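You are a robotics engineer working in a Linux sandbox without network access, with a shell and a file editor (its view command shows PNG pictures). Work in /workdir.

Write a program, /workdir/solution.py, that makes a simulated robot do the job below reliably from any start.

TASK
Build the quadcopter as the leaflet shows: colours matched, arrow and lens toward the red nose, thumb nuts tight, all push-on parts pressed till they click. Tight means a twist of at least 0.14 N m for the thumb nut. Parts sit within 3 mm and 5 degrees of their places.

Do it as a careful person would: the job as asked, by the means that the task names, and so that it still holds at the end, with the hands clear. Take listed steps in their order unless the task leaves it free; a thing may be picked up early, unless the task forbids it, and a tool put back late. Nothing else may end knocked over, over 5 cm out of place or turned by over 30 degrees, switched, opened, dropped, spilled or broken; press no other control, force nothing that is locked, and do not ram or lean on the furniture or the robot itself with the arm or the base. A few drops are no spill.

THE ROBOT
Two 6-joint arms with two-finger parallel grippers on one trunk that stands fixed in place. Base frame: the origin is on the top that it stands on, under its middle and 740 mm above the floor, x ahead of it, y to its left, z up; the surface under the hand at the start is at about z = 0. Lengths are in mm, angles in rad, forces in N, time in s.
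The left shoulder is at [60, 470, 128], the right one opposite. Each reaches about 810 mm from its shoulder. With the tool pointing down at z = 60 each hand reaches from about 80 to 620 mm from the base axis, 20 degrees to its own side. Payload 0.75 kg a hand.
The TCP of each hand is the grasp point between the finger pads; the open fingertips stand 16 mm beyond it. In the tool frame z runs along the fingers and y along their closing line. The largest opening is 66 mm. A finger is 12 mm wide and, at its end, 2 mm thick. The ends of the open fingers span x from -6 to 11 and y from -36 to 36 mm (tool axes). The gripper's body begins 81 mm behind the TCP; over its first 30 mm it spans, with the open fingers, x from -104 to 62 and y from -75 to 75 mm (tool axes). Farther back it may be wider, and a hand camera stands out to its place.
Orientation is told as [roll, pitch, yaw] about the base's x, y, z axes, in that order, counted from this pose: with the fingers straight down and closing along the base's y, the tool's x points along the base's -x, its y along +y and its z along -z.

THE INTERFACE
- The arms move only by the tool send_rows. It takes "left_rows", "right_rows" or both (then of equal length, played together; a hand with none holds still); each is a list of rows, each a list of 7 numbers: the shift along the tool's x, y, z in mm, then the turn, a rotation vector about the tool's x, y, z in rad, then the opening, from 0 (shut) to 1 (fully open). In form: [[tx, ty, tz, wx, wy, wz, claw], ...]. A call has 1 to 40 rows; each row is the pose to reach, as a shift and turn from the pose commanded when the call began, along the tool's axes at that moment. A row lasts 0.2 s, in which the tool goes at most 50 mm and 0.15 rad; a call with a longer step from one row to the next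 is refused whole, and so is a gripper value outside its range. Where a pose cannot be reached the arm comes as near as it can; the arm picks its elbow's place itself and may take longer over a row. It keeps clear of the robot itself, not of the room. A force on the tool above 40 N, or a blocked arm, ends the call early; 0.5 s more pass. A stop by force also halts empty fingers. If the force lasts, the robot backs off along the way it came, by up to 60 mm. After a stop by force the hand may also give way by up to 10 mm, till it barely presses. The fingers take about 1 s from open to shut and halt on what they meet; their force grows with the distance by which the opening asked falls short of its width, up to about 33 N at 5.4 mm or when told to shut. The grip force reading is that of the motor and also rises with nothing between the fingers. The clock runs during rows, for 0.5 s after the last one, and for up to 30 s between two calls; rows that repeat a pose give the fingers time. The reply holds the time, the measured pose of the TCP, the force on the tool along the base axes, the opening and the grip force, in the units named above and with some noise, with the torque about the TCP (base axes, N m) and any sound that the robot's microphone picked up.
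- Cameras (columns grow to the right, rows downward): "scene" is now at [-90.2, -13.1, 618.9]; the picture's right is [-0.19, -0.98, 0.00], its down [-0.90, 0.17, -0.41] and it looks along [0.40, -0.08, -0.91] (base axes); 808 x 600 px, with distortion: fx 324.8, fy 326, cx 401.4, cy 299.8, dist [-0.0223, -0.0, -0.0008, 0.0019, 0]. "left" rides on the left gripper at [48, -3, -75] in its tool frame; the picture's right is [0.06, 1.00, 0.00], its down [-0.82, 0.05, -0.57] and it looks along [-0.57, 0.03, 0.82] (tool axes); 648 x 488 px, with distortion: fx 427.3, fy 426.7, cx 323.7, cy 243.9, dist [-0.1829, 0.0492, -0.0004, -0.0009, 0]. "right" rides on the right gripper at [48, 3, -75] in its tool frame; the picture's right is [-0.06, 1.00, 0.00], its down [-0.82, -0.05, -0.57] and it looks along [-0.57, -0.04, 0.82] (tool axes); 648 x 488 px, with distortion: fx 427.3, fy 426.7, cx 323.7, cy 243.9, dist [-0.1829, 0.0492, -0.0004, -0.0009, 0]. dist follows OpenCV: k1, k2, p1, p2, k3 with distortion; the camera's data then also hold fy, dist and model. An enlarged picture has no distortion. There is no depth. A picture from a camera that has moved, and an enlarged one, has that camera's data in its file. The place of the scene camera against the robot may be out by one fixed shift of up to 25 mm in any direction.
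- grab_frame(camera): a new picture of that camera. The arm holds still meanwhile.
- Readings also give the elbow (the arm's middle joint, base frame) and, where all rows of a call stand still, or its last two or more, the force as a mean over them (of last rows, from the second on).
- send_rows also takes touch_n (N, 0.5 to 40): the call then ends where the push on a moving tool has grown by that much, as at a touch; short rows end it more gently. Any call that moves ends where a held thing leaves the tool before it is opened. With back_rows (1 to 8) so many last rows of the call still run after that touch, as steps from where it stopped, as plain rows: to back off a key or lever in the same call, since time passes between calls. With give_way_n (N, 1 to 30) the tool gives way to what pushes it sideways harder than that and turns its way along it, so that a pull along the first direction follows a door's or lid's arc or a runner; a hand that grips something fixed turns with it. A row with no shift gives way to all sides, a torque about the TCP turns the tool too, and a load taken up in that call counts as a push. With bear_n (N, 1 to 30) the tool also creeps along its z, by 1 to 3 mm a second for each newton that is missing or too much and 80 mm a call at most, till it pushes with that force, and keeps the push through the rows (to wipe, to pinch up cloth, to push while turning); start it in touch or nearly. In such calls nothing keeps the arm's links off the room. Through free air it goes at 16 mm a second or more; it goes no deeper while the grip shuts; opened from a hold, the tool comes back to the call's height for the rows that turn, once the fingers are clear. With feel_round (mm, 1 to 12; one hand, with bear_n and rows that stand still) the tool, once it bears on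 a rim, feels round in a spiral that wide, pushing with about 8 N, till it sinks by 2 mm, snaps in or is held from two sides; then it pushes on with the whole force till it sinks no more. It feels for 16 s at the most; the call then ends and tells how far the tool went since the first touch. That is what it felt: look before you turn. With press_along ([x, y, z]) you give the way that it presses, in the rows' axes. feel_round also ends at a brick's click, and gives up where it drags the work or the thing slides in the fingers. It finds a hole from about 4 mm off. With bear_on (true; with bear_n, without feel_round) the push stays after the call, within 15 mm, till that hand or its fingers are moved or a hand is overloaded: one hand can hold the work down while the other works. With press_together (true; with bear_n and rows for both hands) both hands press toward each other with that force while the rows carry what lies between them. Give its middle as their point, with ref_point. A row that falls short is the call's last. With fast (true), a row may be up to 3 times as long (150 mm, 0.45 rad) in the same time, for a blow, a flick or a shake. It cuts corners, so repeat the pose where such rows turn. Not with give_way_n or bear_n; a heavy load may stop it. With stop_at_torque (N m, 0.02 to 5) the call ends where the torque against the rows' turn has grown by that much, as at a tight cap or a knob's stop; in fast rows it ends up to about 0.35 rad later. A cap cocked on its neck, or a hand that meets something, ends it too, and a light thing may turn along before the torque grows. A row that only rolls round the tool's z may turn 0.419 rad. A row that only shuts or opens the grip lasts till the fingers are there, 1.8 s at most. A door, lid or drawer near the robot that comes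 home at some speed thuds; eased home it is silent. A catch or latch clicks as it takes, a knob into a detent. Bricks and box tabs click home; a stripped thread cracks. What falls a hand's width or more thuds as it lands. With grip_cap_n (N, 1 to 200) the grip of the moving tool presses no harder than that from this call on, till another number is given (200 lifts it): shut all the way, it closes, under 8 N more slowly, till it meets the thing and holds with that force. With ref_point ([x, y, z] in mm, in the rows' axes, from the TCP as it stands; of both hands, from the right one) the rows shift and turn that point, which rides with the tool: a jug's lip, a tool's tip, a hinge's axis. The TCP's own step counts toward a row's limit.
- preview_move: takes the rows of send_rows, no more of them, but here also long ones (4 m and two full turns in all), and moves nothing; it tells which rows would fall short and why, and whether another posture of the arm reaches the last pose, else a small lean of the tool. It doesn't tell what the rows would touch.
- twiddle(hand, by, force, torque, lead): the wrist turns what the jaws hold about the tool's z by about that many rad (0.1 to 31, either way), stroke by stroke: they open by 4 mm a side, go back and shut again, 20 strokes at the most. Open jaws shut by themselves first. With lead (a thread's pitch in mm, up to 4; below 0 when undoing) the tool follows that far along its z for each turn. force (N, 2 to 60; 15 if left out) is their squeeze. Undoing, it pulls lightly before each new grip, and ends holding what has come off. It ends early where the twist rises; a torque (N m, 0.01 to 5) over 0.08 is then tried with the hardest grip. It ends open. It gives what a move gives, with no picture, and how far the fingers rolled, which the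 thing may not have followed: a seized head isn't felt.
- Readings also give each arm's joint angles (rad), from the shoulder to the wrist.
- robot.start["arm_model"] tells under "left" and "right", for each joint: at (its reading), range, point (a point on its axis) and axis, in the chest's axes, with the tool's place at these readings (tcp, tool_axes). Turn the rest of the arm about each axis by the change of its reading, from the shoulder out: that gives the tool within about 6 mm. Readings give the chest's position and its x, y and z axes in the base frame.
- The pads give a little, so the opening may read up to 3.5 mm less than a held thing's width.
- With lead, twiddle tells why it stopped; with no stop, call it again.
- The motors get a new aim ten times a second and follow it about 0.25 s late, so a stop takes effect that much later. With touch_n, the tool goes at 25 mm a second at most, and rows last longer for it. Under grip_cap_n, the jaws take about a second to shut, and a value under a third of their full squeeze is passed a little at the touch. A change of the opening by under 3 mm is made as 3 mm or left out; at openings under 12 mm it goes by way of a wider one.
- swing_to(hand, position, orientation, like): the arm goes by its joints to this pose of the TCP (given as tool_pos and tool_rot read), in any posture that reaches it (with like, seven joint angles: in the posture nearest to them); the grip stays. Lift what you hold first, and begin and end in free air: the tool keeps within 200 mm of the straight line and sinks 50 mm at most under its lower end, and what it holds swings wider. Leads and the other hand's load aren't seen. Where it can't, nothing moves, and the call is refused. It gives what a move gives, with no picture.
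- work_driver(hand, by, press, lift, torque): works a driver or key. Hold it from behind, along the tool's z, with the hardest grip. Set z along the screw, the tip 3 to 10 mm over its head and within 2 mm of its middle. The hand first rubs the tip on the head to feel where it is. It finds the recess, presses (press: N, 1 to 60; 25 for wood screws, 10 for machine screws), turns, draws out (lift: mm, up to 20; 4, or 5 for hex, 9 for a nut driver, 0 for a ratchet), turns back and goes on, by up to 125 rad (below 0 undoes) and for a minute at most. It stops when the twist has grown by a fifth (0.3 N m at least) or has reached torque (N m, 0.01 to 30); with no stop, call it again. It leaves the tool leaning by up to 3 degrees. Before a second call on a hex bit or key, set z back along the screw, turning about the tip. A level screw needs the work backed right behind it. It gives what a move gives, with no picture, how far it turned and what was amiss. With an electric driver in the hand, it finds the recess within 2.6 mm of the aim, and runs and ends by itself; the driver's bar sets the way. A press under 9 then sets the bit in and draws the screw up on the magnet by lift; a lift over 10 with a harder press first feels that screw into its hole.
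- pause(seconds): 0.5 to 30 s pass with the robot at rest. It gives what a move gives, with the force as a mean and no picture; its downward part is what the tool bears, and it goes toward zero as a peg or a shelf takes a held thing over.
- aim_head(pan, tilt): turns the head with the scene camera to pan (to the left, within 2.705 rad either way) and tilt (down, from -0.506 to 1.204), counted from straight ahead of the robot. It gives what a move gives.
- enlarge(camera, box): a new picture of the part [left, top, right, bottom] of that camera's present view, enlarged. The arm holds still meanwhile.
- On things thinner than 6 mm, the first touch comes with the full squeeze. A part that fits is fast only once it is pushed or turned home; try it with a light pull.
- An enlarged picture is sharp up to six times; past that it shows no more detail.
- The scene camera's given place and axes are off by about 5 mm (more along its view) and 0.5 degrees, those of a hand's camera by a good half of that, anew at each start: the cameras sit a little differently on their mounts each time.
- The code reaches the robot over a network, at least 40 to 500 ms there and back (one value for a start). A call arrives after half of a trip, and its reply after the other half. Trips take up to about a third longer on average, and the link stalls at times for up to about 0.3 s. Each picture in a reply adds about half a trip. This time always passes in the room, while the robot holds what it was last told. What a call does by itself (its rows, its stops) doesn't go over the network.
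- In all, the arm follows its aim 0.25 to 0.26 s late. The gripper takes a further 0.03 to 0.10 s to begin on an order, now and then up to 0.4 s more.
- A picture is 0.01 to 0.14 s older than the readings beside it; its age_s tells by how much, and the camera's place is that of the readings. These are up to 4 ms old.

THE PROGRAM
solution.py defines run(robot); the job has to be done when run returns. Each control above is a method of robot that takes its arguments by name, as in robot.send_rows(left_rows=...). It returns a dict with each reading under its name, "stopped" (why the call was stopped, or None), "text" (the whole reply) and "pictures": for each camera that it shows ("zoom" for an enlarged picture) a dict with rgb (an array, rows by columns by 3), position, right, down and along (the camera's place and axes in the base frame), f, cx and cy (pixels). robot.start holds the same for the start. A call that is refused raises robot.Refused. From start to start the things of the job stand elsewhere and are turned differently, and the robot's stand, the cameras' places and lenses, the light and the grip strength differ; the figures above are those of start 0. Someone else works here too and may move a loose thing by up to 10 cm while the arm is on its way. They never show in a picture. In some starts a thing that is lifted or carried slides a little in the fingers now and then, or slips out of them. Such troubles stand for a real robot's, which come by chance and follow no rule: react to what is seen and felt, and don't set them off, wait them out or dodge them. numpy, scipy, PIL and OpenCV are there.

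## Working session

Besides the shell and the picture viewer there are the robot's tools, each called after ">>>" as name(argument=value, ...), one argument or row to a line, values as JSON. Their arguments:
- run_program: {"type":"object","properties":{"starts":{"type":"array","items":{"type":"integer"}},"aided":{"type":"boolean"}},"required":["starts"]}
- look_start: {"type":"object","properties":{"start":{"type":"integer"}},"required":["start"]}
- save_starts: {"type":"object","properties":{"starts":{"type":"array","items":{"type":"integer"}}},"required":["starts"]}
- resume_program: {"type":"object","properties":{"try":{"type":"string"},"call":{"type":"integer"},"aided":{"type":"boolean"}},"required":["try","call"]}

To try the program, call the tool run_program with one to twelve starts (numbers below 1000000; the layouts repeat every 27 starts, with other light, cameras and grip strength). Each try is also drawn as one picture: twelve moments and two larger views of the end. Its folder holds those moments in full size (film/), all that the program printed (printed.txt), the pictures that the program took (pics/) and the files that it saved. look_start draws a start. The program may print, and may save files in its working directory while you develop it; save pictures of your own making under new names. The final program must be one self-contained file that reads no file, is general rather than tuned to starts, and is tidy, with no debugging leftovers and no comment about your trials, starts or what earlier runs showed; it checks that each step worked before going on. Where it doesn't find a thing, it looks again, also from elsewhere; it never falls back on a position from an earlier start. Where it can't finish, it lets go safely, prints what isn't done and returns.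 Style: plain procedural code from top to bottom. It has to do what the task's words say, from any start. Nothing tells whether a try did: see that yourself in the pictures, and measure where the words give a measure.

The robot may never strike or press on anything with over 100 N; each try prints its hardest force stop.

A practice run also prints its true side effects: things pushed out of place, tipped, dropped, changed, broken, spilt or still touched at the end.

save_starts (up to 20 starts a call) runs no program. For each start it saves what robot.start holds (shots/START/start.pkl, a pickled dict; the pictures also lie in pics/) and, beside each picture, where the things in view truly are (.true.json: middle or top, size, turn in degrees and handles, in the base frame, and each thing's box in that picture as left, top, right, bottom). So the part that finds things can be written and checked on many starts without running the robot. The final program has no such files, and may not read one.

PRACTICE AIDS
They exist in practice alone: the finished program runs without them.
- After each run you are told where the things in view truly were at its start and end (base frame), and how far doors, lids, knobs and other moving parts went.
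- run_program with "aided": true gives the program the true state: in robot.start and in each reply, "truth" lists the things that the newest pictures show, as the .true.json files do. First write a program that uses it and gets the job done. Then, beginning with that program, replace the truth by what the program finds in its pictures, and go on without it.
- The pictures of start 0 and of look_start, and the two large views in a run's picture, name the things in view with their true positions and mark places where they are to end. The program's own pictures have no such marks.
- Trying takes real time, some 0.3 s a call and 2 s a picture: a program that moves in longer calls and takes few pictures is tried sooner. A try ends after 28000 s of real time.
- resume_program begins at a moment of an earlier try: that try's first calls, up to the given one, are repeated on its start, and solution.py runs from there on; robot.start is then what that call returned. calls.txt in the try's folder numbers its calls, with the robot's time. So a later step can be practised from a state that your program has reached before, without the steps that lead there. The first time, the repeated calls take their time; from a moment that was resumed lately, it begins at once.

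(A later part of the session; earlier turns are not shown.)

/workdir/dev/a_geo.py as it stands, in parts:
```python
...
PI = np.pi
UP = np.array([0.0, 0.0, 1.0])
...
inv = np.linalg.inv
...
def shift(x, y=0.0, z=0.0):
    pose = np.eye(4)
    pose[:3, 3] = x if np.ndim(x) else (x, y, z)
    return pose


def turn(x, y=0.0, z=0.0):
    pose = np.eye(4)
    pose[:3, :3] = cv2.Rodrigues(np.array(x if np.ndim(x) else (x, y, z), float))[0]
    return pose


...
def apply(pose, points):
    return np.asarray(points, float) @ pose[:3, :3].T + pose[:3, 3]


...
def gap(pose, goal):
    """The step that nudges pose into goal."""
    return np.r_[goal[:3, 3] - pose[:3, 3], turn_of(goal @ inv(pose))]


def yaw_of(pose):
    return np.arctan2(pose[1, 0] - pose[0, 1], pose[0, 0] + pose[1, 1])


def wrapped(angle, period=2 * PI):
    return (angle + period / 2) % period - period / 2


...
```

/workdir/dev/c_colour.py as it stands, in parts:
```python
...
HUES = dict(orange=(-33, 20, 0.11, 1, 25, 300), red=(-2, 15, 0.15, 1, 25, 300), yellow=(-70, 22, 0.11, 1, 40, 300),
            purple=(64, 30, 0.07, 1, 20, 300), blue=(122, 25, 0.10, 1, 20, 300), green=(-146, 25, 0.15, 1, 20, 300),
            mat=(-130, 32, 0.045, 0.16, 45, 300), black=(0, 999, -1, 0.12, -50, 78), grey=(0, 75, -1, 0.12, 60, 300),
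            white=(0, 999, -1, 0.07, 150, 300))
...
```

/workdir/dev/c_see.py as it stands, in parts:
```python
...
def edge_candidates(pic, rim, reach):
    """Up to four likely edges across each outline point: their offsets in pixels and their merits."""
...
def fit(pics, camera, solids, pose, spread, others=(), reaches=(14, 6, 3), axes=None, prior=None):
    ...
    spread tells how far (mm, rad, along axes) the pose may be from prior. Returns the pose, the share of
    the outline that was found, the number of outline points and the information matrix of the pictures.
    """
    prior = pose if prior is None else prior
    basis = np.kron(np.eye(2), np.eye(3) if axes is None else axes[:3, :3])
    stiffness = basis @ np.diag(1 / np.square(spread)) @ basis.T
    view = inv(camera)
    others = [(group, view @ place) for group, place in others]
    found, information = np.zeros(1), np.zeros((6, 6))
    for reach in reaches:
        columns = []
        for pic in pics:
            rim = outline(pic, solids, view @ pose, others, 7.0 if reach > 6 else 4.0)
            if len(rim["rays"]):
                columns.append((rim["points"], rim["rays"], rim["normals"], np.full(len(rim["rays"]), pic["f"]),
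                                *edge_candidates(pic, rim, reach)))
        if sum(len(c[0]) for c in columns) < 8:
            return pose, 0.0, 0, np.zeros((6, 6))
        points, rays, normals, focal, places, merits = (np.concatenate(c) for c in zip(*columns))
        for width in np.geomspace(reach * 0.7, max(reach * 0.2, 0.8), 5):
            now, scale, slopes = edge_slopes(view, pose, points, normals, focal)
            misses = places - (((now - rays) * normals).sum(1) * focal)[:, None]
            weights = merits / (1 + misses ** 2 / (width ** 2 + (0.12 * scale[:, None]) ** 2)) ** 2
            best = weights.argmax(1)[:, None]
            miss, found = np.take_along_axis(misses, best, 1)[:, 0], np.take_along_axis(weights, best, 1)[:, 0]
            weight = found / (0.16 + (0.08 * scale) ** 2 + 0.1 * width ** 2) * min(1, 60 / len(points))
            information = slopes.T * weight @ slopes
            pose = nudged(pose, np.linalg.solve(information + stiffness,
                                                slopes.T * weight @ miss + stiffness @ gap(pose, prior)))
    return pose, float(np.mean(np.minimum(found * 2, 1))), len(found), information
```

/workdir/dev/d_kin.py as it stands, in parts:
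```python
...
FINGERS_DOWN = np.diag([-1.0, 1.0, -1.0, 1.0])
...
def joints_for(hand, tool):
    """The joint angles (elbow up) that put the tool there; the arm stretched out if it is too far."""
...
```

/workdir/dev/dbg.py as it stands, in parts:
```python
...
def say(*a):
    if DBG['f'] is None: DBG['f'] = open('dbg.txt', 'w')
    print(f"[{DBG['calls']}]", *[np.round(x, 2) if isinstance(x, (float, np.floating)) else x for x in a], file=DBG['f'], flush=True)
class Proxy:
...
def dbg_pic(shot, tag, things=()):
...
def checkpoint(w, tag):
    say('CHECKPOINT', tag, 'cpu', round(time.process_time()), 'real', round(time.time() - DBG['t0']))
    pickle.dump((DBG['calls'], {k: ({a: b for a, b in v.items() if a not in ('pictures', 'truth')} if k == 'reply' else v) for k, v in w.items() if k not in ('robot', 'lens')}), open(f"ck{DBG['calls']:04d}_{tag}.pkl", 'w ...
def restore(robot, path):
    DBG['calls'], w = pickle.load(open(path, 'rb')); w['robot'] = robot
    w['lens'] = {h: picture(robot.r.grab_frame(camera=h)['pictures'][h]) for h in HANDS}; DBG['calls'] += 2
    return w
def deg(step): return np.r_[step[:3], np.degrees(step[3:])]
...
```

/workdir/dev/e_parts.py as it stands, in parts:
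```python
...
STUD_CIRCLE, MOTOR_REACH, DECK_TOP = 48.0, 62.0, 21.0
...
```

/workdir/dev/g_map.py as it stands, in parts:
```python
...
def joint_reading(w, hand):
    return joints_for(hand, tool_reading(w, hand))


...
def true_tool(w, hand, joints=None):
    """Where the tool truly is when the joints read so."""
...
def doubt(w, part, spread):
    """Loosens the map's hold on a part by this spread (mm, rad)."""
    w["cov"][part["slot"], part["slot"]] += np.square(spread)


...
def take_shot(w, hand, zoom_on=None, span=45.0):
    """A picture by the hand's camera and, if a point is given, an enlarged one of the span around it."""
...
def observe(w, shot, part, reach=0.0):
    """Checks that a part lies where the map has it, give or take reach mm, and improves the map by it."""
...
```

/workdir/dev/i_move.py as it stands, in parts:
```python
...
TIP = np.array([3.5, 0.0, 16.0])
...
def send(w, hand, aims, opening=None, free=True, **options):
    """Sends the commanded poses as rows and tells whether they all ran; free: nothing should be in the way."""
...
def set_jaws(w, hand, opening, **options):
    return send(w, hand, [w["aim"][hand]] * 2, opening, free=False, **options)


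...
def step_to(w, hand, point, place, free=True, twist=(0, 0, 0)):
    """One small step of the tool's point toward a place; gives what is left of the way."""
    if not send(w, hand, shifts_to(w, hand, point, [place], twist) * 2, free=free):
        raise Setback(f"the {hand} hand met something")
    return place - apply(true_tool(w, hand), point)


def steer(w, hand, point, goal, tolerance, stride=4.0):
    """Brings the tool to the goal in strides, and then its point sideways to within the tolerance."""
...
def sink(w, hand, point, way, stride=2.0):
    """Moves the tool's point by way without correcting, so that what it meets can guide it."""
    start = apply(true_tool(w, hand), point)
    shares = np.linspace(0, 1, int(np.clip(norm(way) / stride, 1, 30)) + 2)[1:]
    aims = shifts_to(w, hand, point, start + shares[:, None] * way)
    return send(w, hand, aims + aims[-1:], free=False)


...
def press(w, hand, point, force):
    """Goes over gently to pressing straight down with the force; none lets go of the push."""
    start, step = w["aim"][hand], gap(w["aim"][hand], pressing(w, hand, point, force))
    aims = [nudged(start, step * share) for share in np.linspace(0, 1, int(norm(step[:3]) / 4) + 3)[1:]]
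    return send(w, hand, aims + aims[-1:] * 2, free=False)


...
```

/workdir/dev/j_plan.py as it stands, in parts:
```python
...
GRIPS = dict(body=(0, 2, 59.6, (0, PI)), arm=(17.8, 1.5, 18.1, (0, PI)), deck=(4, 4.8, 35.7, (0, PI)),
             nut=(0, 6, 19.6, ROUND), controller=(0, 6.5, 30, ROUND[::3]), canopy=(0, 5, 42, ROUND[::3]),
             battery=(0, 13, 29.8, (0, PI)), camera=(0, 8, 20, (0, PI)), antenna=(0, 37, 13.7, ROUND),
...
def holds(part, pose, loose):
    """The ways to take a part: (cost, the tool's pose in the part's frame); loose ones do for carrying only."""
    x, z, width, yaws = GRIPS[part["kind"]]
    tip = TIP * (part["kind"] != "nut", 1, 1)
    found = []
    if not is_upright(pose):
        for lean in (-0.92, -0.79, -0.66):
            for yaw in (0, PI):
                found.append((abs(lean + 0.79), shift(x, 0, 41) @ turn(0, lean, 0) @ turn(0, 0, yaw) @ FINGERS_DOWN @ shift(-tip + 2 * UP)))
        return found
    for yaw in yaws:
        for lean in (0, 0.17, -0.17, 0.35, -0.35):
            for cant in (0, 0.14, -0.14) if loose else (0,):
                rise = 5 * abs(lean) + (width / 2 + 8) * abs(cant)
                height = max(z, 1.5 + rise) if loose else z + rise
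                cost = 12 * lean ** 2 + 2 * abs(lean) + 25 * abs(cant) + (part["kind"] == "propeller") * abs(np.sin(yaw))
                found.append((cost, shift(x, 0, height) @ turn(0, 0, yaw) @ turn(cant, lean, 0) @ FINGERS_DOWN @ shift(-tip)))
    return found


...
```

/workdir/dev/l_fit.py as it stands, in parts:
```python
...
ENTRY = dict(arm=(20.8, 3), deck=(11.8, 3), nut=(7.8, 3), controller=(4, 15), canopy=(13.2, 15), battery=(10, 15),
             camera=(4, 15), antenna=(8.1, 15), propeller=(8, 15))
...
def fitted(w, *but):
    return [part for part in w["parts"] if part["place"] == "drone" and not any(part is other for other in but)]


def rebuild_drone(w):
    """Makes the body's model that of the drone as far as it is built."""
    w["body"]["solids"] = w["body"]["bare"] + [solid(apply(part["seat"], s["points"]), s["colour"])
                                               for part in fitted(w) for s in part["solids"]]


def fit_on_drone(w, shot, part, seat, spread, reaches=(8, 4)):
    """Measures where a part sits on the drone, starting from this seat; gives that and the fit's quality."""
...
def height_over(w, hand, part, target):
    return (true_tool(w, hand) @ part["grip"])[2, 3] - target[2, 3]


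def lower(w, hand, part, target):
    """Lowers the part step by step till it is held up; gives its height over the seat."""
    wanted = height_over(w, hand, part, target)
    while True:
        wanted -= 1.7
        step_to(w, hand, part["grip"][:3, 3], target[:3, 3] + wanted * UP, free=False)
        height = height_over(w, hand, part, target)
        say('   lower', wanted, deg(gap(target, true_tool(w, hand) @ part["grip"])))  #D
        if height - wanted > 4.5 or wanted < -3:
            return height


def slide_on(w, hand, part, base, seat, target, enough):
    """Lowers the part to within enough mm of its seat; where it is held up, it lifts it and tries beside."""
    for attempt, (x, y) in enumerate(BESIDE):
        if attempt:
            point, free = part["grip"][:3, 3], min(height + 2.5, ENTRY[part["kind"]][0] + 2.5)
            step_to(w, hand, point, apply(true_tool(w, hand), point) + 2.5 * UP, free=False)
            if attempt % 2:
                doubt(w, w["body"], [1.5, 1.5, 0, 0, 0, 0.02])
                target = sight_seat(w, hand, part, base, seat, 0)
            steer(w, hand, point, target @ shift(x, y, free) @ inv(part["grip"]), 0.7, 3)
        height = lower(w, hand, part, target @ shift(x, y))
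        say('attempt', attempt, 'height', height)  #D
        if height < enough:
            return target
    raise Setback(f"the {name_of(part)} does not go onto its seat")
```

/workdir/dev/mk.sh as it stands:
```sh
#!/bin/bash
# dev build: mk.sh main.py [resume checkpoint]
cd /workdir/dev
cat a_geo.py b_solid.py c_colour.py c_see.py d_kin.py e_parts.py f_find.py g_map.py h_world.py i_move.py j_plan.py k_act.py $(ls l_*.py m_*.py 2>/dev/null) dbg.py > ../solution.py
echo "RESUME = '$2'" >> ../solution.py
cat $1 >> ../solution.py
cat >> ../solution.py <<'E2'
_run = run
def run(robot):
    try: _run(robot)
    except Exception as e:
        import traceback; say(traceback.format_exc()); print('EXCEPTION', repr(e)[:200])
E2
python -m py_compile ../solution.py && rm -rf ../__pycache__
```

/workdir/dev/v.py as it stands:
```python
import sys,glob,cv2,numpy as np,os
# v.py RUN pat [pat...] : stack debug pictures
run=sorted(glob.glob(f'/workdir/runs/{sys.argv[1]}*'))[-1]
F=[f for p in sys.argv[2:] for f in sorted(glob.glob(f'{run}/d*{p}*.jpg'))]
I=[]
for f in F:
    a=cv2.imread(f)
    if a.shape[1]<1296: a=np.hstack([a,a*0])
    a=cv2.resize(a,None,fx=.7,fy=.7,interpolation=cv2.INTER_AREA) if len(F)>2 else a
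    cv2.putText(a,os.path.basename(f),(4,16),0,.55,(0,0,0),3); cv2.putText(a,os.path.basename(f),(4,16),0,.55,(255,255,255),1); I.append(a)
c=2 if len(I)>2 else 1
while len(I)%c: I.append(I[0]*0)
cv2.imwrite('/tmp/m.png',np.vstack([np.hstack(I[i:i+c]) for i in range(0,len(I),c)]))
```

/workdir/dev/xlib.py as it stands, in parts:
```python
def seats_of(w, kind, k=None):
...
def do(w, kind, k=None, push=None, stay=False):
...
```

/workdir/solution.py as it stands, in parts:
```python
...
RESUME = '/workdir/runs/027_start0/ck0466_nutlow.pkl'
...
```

View /tmp/m.png

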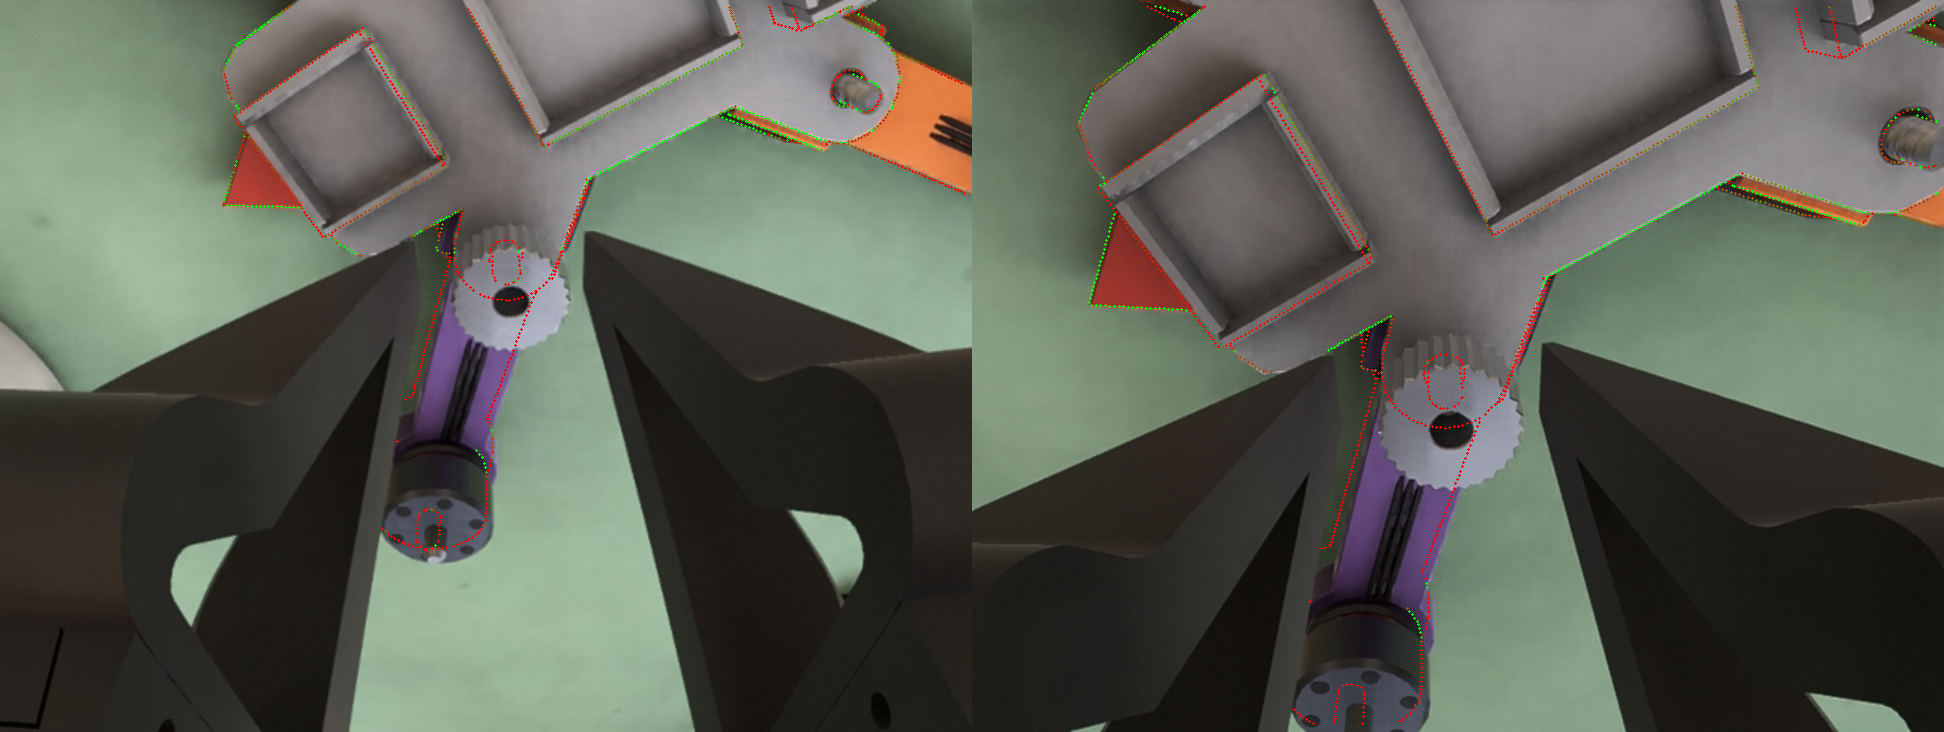

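```bash
cd /workdir/dev; python - <<'E'
s=open('c_see.py').read()
s=s.replace('''                columns.append((rim["points"], rim["rays"], rim["normals"], np.full(len(rim["rays"]), pic["f"]),
                                *edge_candidates(pic, rim, reach)))''','''                columns.append((rim["points"], rim["rays"], rim["normals"], np.full(len(rim["rays"]), pic["f"]),
                                np.isin(rim["inner"], list(HUES)), *edge_candidates(pic, rim, reach)))''')
s=s.replace("points, rays, normals, focal, places, merits =","points, rays, normals, focal, coloured, places, merits =")
s=s.replace("float(np.mean(np.minimum(found * 2, 1)))","float(np.average(np.minimum(found * 2, 1), weights=0.2 + coloured))")
s=s.replace("    found, information = np.zeros(1), np.zeros((6, 6))\n","")
open('c_see.py','w').write(s)
s=open('j_plan.py').read()
s=s.replace('''    tip = TIP * (part["kind"] != "nut", 1, 1)\n''','').replace('shift(-tip + 2 * UP)','shift(2 * UP - TIP)').replace('shift(-tip)','shift(-TIP)').replace('nut=(0, 6, 19.6','nut=(0, 5, 19.6')
open('j_plan.py','w').write(s)
E
cat > l_nut.py <<'E'
# ---------------------------------------------------------------- turning the nuts

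ROLL_END = 2.85


def roll(w, hand, angle, rate=0.4, **options):
    """Rolls the hand about the middle of its fingertips."""
    start, count = w["aim"][hand], int(abs(angle) / rate) + 1
    aims = [start @ shift(TIP) @ turn(0, 0, angle * k / count) @ shift(-TIP) for k in range(1, count + 1)]
    return send(w, hand, aims + aims[-1:] * 2, free=False, **options)


def grip_nut_anew(w, hand, nut):
    """Lets go of the nut, rolls back and takes it again, with the fingers beside the battery tray's wall."""
    body = w["body"]
    press(w, hand, TIP, 0)
    set_jaws(w, hand, 25)
    sink(w, hand, TIP, 9 * UP, 5)
    across, now = yaw_of(inv(body["pose"]) @ true_tool(w, hand) @ FINGERS_DOWN), joint_reading(w, hand)[5]
    angles = np.linspace(-ROLL_END, PI - ROLL_END, 30) - now
    roll(w, hand, angles[np.abs(np.cos(across - angles)) < 0.55][0])
    doubt(w, body, [2, 2, 0, 0, 0, 0.05])
    shot = take_shot(w, hand)
    y = yaw_of(body["pose"])  #D
    ok = observe(w, shot, body)
    found, quality = fit_on_drone(w, shot, nut, nut["seat"], [0.2, 0.2, 1, 0.003, 0.003, 0.01])
    nut["seat"][2, 3] = found[2, 3]
    rebuild_drone(w)
    say('drone turned', ok, np.degrees(yaw_of(body['pose']) - y), 'nut', quality, found[2, 3] - DECK_TOP)  #D
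    dbg_pic(shot, 'nut', [(body['solids'], body['pose'])])  #D
    tool = true_tool(w, hand)
    tips = apply(body["pose"], (*nut["seat"][:2, 3], DECK_TOP + 8))
    steer(w, hand, TIP, shift(tips) @ turn(0, 0, yaw_of(tool @ FINGERS_DOWN)) @ FINGERS_DOWN @ shift(-TIP), 0.7, 5)
    set_jaws(w, hand, 0)


E
cat > x14b.py <<'E'
def run(robot):
    robot = Proxy(robot); w = restore(robot, RESUME); body = w['body']
    for p in fitted(w): p['seat'] = seats_of(w, p['kind'], p['corner'])[1][0]
    rebuild_drone(w)
    h, target, seat = do(w, 'nut', 0, stay=True); part = w['held'][h]
    say('lowered', lower(w, h, part, target))
    part.update(place='drone', seat=shift(0, 0, 3.2) @ seat); w['held'][h] = None; rebuild_drone(w)
    def off(): return apply(true_tool(w, h), TIP) - apply(body['pose'], seat[:3, 3])
    def lag6(): return wrapped(joints_for(h, w['aim'][h])[5] - joint_reading(w, h)[5])
    def rep(t): say(t, off(), 'j6', joint_reading(w, h)[5], 'lag', round(lag6() * 1000), 'F', w['reply'][h + '_wrist_force'], 'Tz', w['reply'][h + '_ft_torque'][2], w['reply'][h + '_opening'])
    total = 0; tight = 0
    for k in range(10):
        press(w, h, TIP, 7); rep('press'); checkpoint(w, 'stroke')
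        while joint_reading(w, h)[5] < 2.7:
            a = min(2.85 - joint_reading(w, h)[5], 0.06 if w['reply'][h + '_ft_torque'][2] > 0.13 or tight else 0.25 if total > 31 else max(31.1 - total, .3))
            roll(w, h, a); total += a; rep(f'rolled {total:.2f}')
            if w['reply'][h + '_ft_torque'][2] > 0.17 or tight: tight += 1
            if tight > 24 or w['reply'][h + '_opening'] < 10: break
        if w['reply'][h + '_opening'] < 10: break
        grip_nut_anew(w, h, part)
        if tight > 24: break
E
cat xlib.py x14b.py > x14.py; ./mk.sh x14.py /workdir/runs/025_start0/ck0432_done.pkl
```

```text
(no output)
```

>>> resume_program(
  try="025_start0",
  call=432,
)

```text
start 0: the program ran to its end; ended at 697 s after 48 calls; force stops 0; side effects: qc body is still touched; picture: runs/030_start0/film.png
truly, at the start (base frame, mm): drone body middle [252.0, -108.0, 15.0], turned -107.0 degrees; motor arm middle [131.0, 43.0, 19.0], turned 54.0 degrees; motor arm middle [169.0, 251.0, 19.0], turned 90.0 degrees; motor arm middle [221.0, 121.0, 19.0], turned 78.0 degrees; motor arm middle [259.0, 291.0, 19.0], turned 104.0 degrees; top deck middle [370.0, 213.0, 7.0], turned -177.0 degrees; flight controller middle [220.0, -245.0, 7.0], turned -118.0 degrees; canopy middle [383.0, -108.0, 12.0], turned -154.0 degrees; battery pack middle [219.0, -314.0, 13.0], turned -58.0 degrees; drone camera middle [157.0, -335.0, 11.0], turned 19.0 degrees; antenna middle [221.0, 6.0, 8.0], turned -30.0 degrees; propeller middle [274.0, -598.0, 9.0], turned 107.0 degrees; propeller middle [237.0, -451.0, 9.0], turned 145.0 degrees; propeller middle [331.0, -520.0, 9.0], turned -78.0 degrees; propeller middle [383.0, -410.0, 9.0],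 turned -158.0 degrees; thumb nut middle [315.0, -226.0, 7.0], turned 107.0 degrees
truly, at the end (base frame, mm): drone body middle [205.0, -57.0, 15.0], turned 172.0 degrees; motor arm middle [267.0, -24.0, 22.0], turned 40.0 degrees; motor arm middle [253.0, -138.0, 22.0], turned -50.0 degrees; motor arm middle [139.0, -125.0, 22.0], turned -140.0 degrees; motor arm middle [153.0, -11.0, 22.0], turned 130.0 degrees; top deck middle [201.0, -92.0, 24.0], turned 172.0 degrees; flight controller middle [220.0, -245.0, 7.0], turned -118.0 degrees; battery pack middle [219.0, -314.0, 13.0], turned -58.0 degrees; drone camera middle [157.0, -335.0, 11.0], turned 19.0 degrees; propeller middle [274.0, -598.0, 9.0], turned 107.0 degrees; propeller middle [237.0, -451.0, 9.0], turned 145.0 degrees; propeller middle [331.0, -520.0, 9.0], turned -78.0 degrees; thumb nut middle [315.0, -226.0, 7.0], turned 107.0 degrees; thumb nut middle [272.0, -263.0, 7.0], turned 161.0 degrees; thumb nut middle [85.0, -322.0, 7.0], turned -5.0 degrees; thumb nut middle [195.0, -47.0, 31.0], turned -115.0 degrees
```

```bash
cd /workdir/runs/030_start0; grep -v "CHECKP\|look\|lower \|grip nut" dbg.txt | cut -c1-150
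```

```text
[434] ===== nut 0.0 right lean 0.0
[439]   observe nut 0.71 [ 0.2   0.94  0.57 -0.24 -0.25 -0.45]
[439]   observe controller 0.78 [-0.75  0.    0.52  0.63  0.78  0.6 ]
[443]   observe nut 0.62 [-0.72  0.09  0.74 -0.32  0.08 -1.82]
[445] at grip, miss [ 0.12 -0.27 -0.65] [ 0.12 -0.38 -0.65  0.33  0.02 -0.26]
[446] closed 18.8 32.8 width 19.6
[449] off nominal [-0.06  0.04 -0.52  0.01  0.84  0.  ] opening 18.8
[449] vantage (np.float64(0.08327895578472788), np.float64(0.08327895578472788), np.int64(0), np.int64(0)) (np.float64(0.08327895578472788), np.float6
[452]   observe body 0.53 [-0.38 -0.44  1.94 -0.23 -1.31  0.27]
[452] drone True [-0.13  1.09  0.    0.11  0.23 -0.02]
[456]   observe body 0.45 [ 0.12 -0.29  0.49 -0.26 -0.74  0.01]
[456] drone True [0.21 0.23 0.04 0.1  0.15 0.12]
[456] over seat [ 1.05 -0.64  0.23 -0.41  0.76  0.1 ]
[459] at mouth [-0.19 -0.16 -0.98  0.17 -0.23  0.05]
[464] lowered 6.36
[465] press [ 1.56  3.49 10.62] j6 -2.59 lag 1 F [1.9, 6.3, 14.0] Tz -0.01 18.5
[466] rolled 5.44 [4.62 1.19 9.36] j6 2.84 lag 2 F [1.4, 4.2, 13.9] Tz 0.06 18.2
[471]   observe body 0.5 [ 0.15  0.08 -0.28  0.11 -0.05 -0.42]
[471] drone turned True -0.41 nut 0.2 0.28
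[479] send_rows TEXT stopped in row 7 (right hand): the held thing left the tool; the commanded pose is now the measured one ['stopped in row 7 (right
[479] press [-0.76 -2.87  4.34] j6 -2.84 lag 0 F [0.1, -0.6, -0.8] Tz 0.06 3.1
[480] rolled 11.13 [-1.42 -1.69  4.11] j6 2.83 lag 17 F [0.5, 4.2, 0.2] Tz 0.08 3.4
```

```bash
cd /workdir/runs/030_start0; grep "lower " dbg.txt | cut -c1-150; cd /workdir/dev; python v.py 030 0456 0471; python - <<'E'
import cv2,glob,numpy as np
a=cv2.imread('/tmp/m.png'); F=sorted(glob.glob('/workdir/runs/030_start0/film/*'))[-2:]; print(F)
b=np.hstack([cv2.resize(cv2.imread(f),(648,488)) for f in F]); cv2.imwrite('/tmp/m.png',np.vstack([a,b]))
E
```

```text
[460]    lower 7.62 [-0.05  0.54  7.11  0.24 -0.31  0.1 ]
[461]    lower 5.92 [-0.09  0.78  7.    0.33 -0.23  0.11]
[462]    lower 4.22 [ 0.13  1.35  6.79  0.53 -0.27  0.11]
[463]    lower 2.52 [ 0.52  1.88  6.58  0.65 -0.48  0.11]
[464]    lower 0.82 [ 0.64  2.75  6.36  0.85 -0.53  0.11]
['/workdir/runs/030_start0/film/10_697s.png', '/workdir/runs/030_start0/film/11_697s.png']
```

View /tmp/m.png

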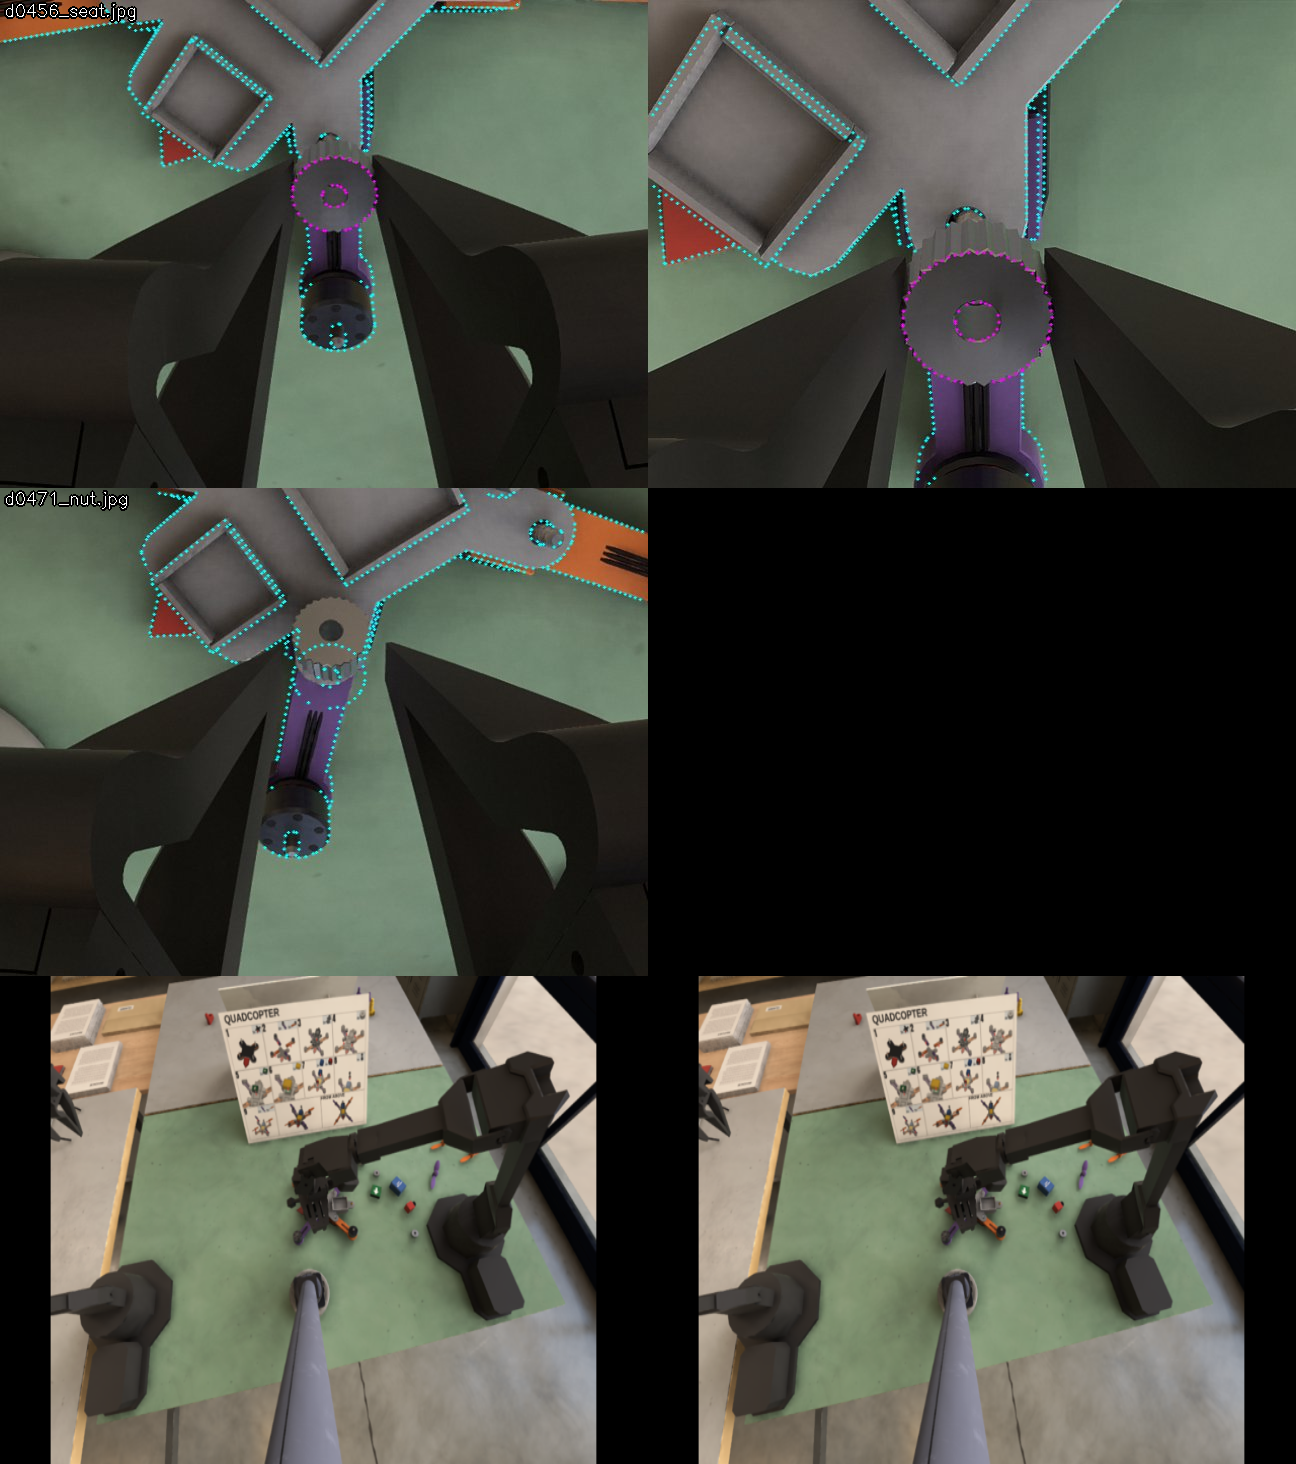

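```bash
cd /workdir/dev; python - <<'E'
s=open('l_fit.py').read()
old=s[s.index('def lower('):s.index('def slide_on')]
new='''def lower(w, hand, part, target):
    """Lowers the part step by step till it is held up; gives its height over the seat."""
    point = part["grip"][:3, 3]
    height = wanted = height_over(w, hand, part, target)
    while wanted > -3:
        wanted -= 1.7
        step_to(w, hand, point, target[:3, 3] + wanted * UP, free=wanted > ENTRY[part["kind"]][0] + 0.5)
        height = height_over(w, hand, part, target)
        say('   lower', wanted, deg(gap(target, true_tool(w, hand) @ part["grip"])))  #D
        if height - wanted > 2.6:
            press(w, hand, point, 4)
            before, height = height, height_over(w, hand, part, target)
            say('   nudge', deg(gap(target, true_tool(w, hand) @ part["grip"])))  #D
            if before - height < 0.8:
                break
            wanted = height
    return height


'''
s=s.replace(old,new); open('l_fit.py','w').write(s)
s=open('x14b.py').read()
s=s.replace("say('lowered', lower(w, h, part, target))","slide_on(w, h, part, body, seat, target, 4.5)")
open('x14b.py','w').write(s)
E
cat xlib.py x14b.py > x14.py; ./mk.sh x14.py /workdir/runs/025_start0/ck0432_done.pkl
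```

```text
(no output)
```

>>> resume_program(
  try="025_start0",
  call=432,
)

```text
start 0: the program ran to its end; ended at 906 s after 177 calls; force stops 0; side effects: qc nut4 is still touched; picture: runs/031_start0/film.png
truly, at the start (base frame, mm): drone body middle [252.0, -108.0, 15.0], turned -107.0 degrees; motor arm middle [131.0, 43.0, 19.0], turned 54.0 degrees; motor arm middle [169.0, 251.0, 19.0], turned 90.0 degrees; motor arm middle [221.0, 121.0, 19.0], turned 78.0 degrees; motor arm middle [259.0, 291.0, 19.0], turned 104.0 degrees; top deck middle [370.0, 213.0, 7.0], turned -177.0 degrees; flight controller middle [220.0, -245.0, 7.0], turned -118.0 degrees; canopy middle [383.0, -108.0, 12.0], turned -154.0 degrees; battery pack middle [219.0, -314.0, 13.0], turned -58.0 degrees; drone camera middle [157.0, -335.0, 11.0], turned 19.0 degrees; antenna middle [221.0, 6.0, 8.0], turned -30.0 degrees; propeller middle [274.0, -598.0, 9.0], turned 107.0 degrees; propeller middle [237.0, -451.0, 9.0], turned 145.0 degrees; propeller middle [331.0, -520.0, 9.0], turned -78.0 degrees; propeller middle [383.0, -410.0, 9.0], turned -158.0 degrees; thumb nut middle [315.0, -226.0, 7.0], turned 107.0 degrees
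truly, at the end (base frame, mm): drone body middle [191.0, -5.0, 15.0], turned -92.0 degrees; motor arm middle [152.0, 54.0, 22.0], turned 134.0 degrees; motor arm middle [267.0, 51.0, 22.0], turned 44.0 degrees; motor arm middle [265.0, -63.0, 22.0], turned -44.0 degrees; motor arm middle [150.0, -60.0, 22.0], turned -137.0 degrees; top deck middle [226.0, -5.0, 24.0], turned -92.0 degrees; flight controller middle [220.0, -245.0, 7.0], turned -118.0 degrees; battery pack middle [219.0, -314.0, 13.0], turned -58.0 degrees; drone camera middle [157.0, -335.0, 11.0], turned 19.0 degrees; propeller middle [274.0, -598.0, 9.0], turned 107.0 degrees; propeller middle [237.0, -451.0, 9.0], turned 145.0 degrees; propeller middle [331.0, -520.0, 9.0], turned -78.0 degrees; thumb nut middle [315.0, -226.0, 7.0], turned 107.0 degrees; thumb nut middle [272.0, -263.0, 7.0], turned 161.0 degrees; thumb nut middle [85.0, -322.0, 7.0], turned -5.0 degrees; thumb nut middle [174.0, -38.0, 27.0], turned -50.0 degrees
```

```bash
cd /workdir/runs/031_start0; sed -n '/at mouth/,$p' dbg.txt | grep -v "CHECKP\|look\|observe" | cut -c1-120
```

```text
[463] at mouth [-0.14 -0.52 -0.4   0.03 -0.16  0.03]
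[464]    lower 8.2 [-0.49  0.15  8.48  0.27 -0.25  0.03]
[465]    lower 6.5 [-0.16  0.75  7.27  0.59 -0.34  0.04]
[466]    lower 4.8 [-0.13  0.93  6.96  0.83 -0.43  0.04]
[467]    lower 3.1 [-0.2   1.3   6.94  1.31 -0.52  0.06]
[468]    nudge [-0.19  1.57  6.93  1.51 -0.56  0.07]
[468] attempt 0 height 6.93
[471] grip nut q 0.63 210 change [ 0.04 -0.   -0.14 -0.01  0.1   0.  ]
[471] drone True [-0.17  0.18 -0.23  0.02  0.25 -0.01]
[473]    lower 7.68 [-0.09  0.19  7.96  0.14 -0.09 -0.07]
[474]    lower 5.98 [-0.38 -0.82  4.48  0.22 -0.1  -0.12]
[475]    lower 4.28 [-0.3  -0.94  4.08  0.18 -0.05 -0.12]
[476]    lower 2.58 [ 0.59 -0.54  3.68  0.18 -0.05 -0.12]
[477]    lower 0.88 [ 0.69 -0.34  3.48  0.18 -0.05 -0.12]
[478]    lower -0.82 [ 0.69 -0.14  3.47  0.18 -0.05 -0.12]
[479]    nudge [ 0.59 -0.04  3.47  0.18 -0.05 -0.12]
[479] attempt 1 height 3.47
[480] press [0.77 0.18 8.03] j6 -2.59 lag 3 F [-0.1, -2.6, 9.8] Tz 0.03 18.8
[481] rolled 5.44 [ 0.2  -0.51  7.61] j6 2.84 lag 7 F [1.8, 6.4, 13.6] Tz 0.06 18.8
[486] drone turned True -0.33 nut 0.64 3.82
[492] press [-0.11 -0.2   6.9 ] j6 -2.85 lag 0 F [0.2, 1.2, 9.6] Tz -0.01 18.8
[493] rolled 11.13 [-0.71 -1.15  6.05] j6 2.84 lag 9 F [-0.2, 1.6, 10.4] Tz 0.08 18.5
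[498] drone turned True -0.47 nut 0.67 3.83
[503] press [0.11 0.22 7.62] j6 -2.84 lag 0 F [-0.2, -2.5, 8.7] Tz -0.04 18.5
[504] rolled 16.83 [-0.62 -0.04  6.83] j6 2.84 lag 1 F [2.1, 9.4, 13.4] Tz 0.01 18.5
[509] drone turned True -0.27 nut 0.74 3.04
[514] press [-0.18 -0.47  7.26] j6 -2.85 lag -1 F [1.4, 2.5, 13.8] Tz -0.01 18.2
[515] rolled 22.53 [-0.54 -0.99  6.27] j6 2.84 lag 2 F [1.7, 7.2, 11.4] Tz 0.0 18.2
[520] drone turned True -0.04 nut 0.72 2.34
[527] press [-0.18 -0.13  7.39] j6 -2.84 lag 0 F [0.3, -3.3, 12.7] Tz 0.02 18.2
[528] rolled 28.22 [-0.98 -0.45  6.58] j6 2.84 lag 7 F [1.6, 4.0, 13.5] Tz 0.06 18.2
[533] drone turned True 359.8 nut 0.74 1.72
[538] press [0.14 0.28 7.9 ] j6 -2.85 lag 1 F [1.3, 6.8, 16.3] Tz -0.06 18.2
[539] rolled 31.10 [-0.69 -2.4   7.4 ] j6 0.02 lag 5 F [-2.3, -6.4, 12.9] Tz 0.02 18.2
[540] rolled 31.35 [-0.99 -2.39  7.33] j6 0.27 lag 10 F [-2.7, -6.3, 13.1] Tz 0.09 18.2
[541] rolled 31.60 [-1.18 -1.97  7.24] j6 0.52 lag 2 F [-0.6, 2.3, 16.9] Tz -0.01 18.2
[542] rolled 31.85 [-1.42 -1.68  7.14] j6 0.77 lag 6 F [-0.5, 1.4, 17.1] Tz 0.0 18.2
[543] rolled 32.10 [-1.42 -1.5   7.06] j6 1.01 lag 10 F [1.0, 4.2, 16.0] Tz 0.06 18.2
[544] rolled 32.35 [-1.51 -1.13  6.96] j6 1.27 lag 6 F [0.8, 4.2, 16.7] Tz 0.04 18.2
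[545] rolled 32.60 [-1.43 -0.77  7.18] j6 1.51 lag 8 F [-0.3, 2.9, 14.7] Tz 0.04 18.2
[546] rolled 32.85 [-1.38 -0.42  7.08] j6 1.76 lag 10 F [-1.6, -0.8, 12.7] Tz 0.07 18.2
[547] rolled 33.10 [-1.27 -0.44  6.69] j6 2.02 lag 6 F [0.9, 6.7, 15.0] Tz 0.06 18.2
[548] rolled 33.35 [-1.14 -0.24  6.7 ] j6 2.27 lag 6 F [2.1, 7.0, 14.8] Tz 0.04 18.2
[549] rolled 33.60 [-0.9   0.03  6.7 ] j6 2.52 lag 8 F [1.1, 7.5, 15.7] Tz 0.0 18.2
[550] rolled 33.85 [-0.63  0.04  6.59] j6 2.76 lag 13 F [2.7, 9.4, 14.5] Tz 0.04 18.2
[555] drone turned True -0.06 nut 0.71 1.25
[560] press [ 0.26 -0.28  8.46] j6 -2.84 lag -1 F [-0.3, -3.7, 9.4] Tz -0.01 18.2
[561] rolled 34.10 [ 0.15 -0.32  8.66] j6 -2.6 lag 12 F [-1.3, -3.1, 9.3] Tz 0.07 18.2
[562] rolled 34.35 [ 0.18 -0.63  8.56] j6 -2.35 lag 10 F [0.7, -2.8, 8.8] Tz 0.1 18.2
[563] rolled 34.60 [ 0.26 -1.05  8.46] j6 -2.1 lag 11 F [0.9, 2.9, 12.1] Tz 0.07 18.2
[564] rolled 34.85 [ 0.03 -1.35  8.35] j6 -1.85 lag 11 F [-1.3, -4.4, 10.5] Tz 0.09 18.2
[565] rolled 35.10 [ 0.07 -1.29  8.26] j6 -1.6 lag 15 F [-0.8, -7.0, 12.0] Tz 0.09 18.2
[566] rolled 35.35 [ 0.06 -1.57  8.25] j6 -1.34 lag 10 F [0.1, 1.8, 12.0] Tz 0.07 18.2
[567] rolled 35.60 [ 0.16 -1.63  8.13] j6 -1.1 lag 12 F [-1.0, -3.6, 9.9] Tz 0.09 18.2
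[568] rolled 35.85 [-0.09 -1.94  8.13] j6 -0.85 lag 11 F [-0.4, -3.1, 10.6] Tz 0.06 18.2
[569] rolled 36.10 [-0.25 -1.96  7.92] j6 -0.6 lag 12 F [-0.8, -4.5, 11.2] Tz 0.01 18.2
[570] rolled 36.35 [-0.11 -2.11  8.02] j6 -0.34 lag 4 F [-1.5, -4.6, 10.2] Tz 0.06 18.2
[571] rolled 36.60 [ 0.07 -2.17  7.82] j6 -0.1 lag 11 F [-2.7, -8.2, 11.2] Tz 0.05 18.2
[572] rolled 36.85 [-0.62 -2.05  8.04] j6 0.15 lag 6 F [-1.4, -4.6, 11.1] Tz 0.09 18.2
[573] rolled 37.10 [-0.48 -2.11  7.95] j6 0.39 lag 13 F [-1.0, -4.6, 11.4] Tz 0.05 18.2
[574] rolled 37.35 [-0.61 -2.01  7.85] j6 0.64 lag 15 F [-1.4, -5.3, 12.2] Tz 0.12 18.2
[575] rolled 37.60 [-0.6  -1.93  7.88] j6 0.88 lag 20 F [-1.4, -5.6, 11.4] Tz 0.17 18.2
[576] rolled 37.66 [-0.68 -1.89  7.89] j6 0.95 lag 15 F [-1.0, -4.9, 11.8] Tz 0.09 18.2
[577] rolled 37.91 [-0.66 -1.72  7.72] j6 1.18 lag 28 F [-0.7, 0.1, 13.7] Tz 0.22 18.2
[578] rolled 37.97 [-0.7  -1.61  7.51] j6 1.24 lag 30 F [0.0, 3.8, 14.5] Tz 0.21 18.2
[579] rolled 38.03 [-0.71 -1.58  7.49] j6 1.3 lag 29 F [0.0, -0.2, 11.1] Tz 0.22 18.2
[580] rolled 38.09 [-0.72 -1.49  7.49] j6 1.36 lag 30 F [0.2, -0.2, 10.6] Tz 0.23 18.2
[581] rolled 38.15 [-0.72 -1.45  7.41] j6 1.41 lag 36 F [0.4, 0.5, 10.4] Tz 0.26 18.2
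[582] rolled 38.21 [-0.72 -1.58  7.61] j6 1.47 lag 40 F [0.5, -0.7, 9.9] Tz 0.36 18.2
[583] rolled 38.27 [-0.75 -1.49  7.51] j6 1.54 lag 34 F [0.3, -0.3, 10.9] Tz 0.27 18.2
[584] rolled 38.33 [-0.77 -1.45  7.11] j6 1.6 lag 34 F [-1.0, -0.5, 10.7] Tz 0.27 18.5
[585] rolled 38.39 [-0.65 -1.47  6.71] j6 1.65 lag 37 F [-0.3, 0.2, 9.7] Tz 0.36 18.5
[586] rolled 38.45 [-0.65 -1.51  6.51] j6 1.72 lag 29 F [1.4, 6.7, 9.4] Tz 0.17 18.8
[587] rolled 38.51 [-0.73 -1.53  6.33] j6 1.78 lag 29 F [-0.2, 0.4, 9.2] Tz 0.22 18.8
[588] rolled 38.57 [-0.61 -1.34  6.02] j6 1.85 lag 18 F [-0.7, -0.9, 8.1] Tz 0.12 18.8
[589] rolled 38.63 [-0.52 -1.37  5.93] j6 1.91 lag 17 F [-0.5, -1.1, 6.7] Tz 0.08 18.8
[590] rolled 38.69 [-0.49 -1.35  5.42] j6 1.99 lag 5 F [1.6, 8.1, 11.3] Tz 0.05 18.5
[591] rolled 38.75 [-0.38 -1.52  5.33] j6 2.04 lag 6 F [-0.2, -0.7, 7.2] Tz -0.01 18.2
[592] rolled 38.81 [-0.36 -1.6   4.93] j6 2.1 lag 12 F [-0.6, -5.3, 5.7] Tz 0.07 18.2
[593] rolled 38.87 [-0.77 -1.98  4.94] j6 2.15 lag 21 F [0.7, 4.2, 7.9] Tz 0.17 18.2
[594] rolled 38.93 [-0.8  -1.98  4.75] j6 2.2 lag 36 F [1.2, 3.4, 8.0] Tz 0.31 18.2
[595] rolled 38.99 [-1.22 -1.57  4.54] j6 2.25 lag 39 F [1.3, 3.8, 9.3] Tz 0.34 18.2
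[596] rolled 39.05 [-1.24 -1.65  4.25] j6 2.31 lag 41 F [1.4, 7.7, 9.9] Tz 0.33 18.5
[597] rolled 39.11 [-0.98 -1.63  4.04] j6 2.39 lag 26 F [2.1, 7.3, 10.0] Tz 0.26 18.5
[598] rolled 39.17 [-1.04 -1.72  3.74] j6 2.44 lag 28 F [1.2, 7.7, 9.5] Tz 0.21 18.8
[599] rolled 39.23 [-1.13 -1.71  3.44] j6 2.51 lag 24 F [2.1, 9.1, 9.8] Tz 0.2 18.8
[600] rolled 39.29 [-1.13 -1.85  3.24] j6 2.57 lag 20 F [0.8, 4.3, 7.2] Tz 0.14 18.8
[601] rolled 39.35 [-1.18 -1.95  3.06] j6 2.63 lag 23 F [-0.2, 2.7, 8.2] Tz 0.16 18.8
[606] drone turned True -1.67 nut 0.68 0.66
```

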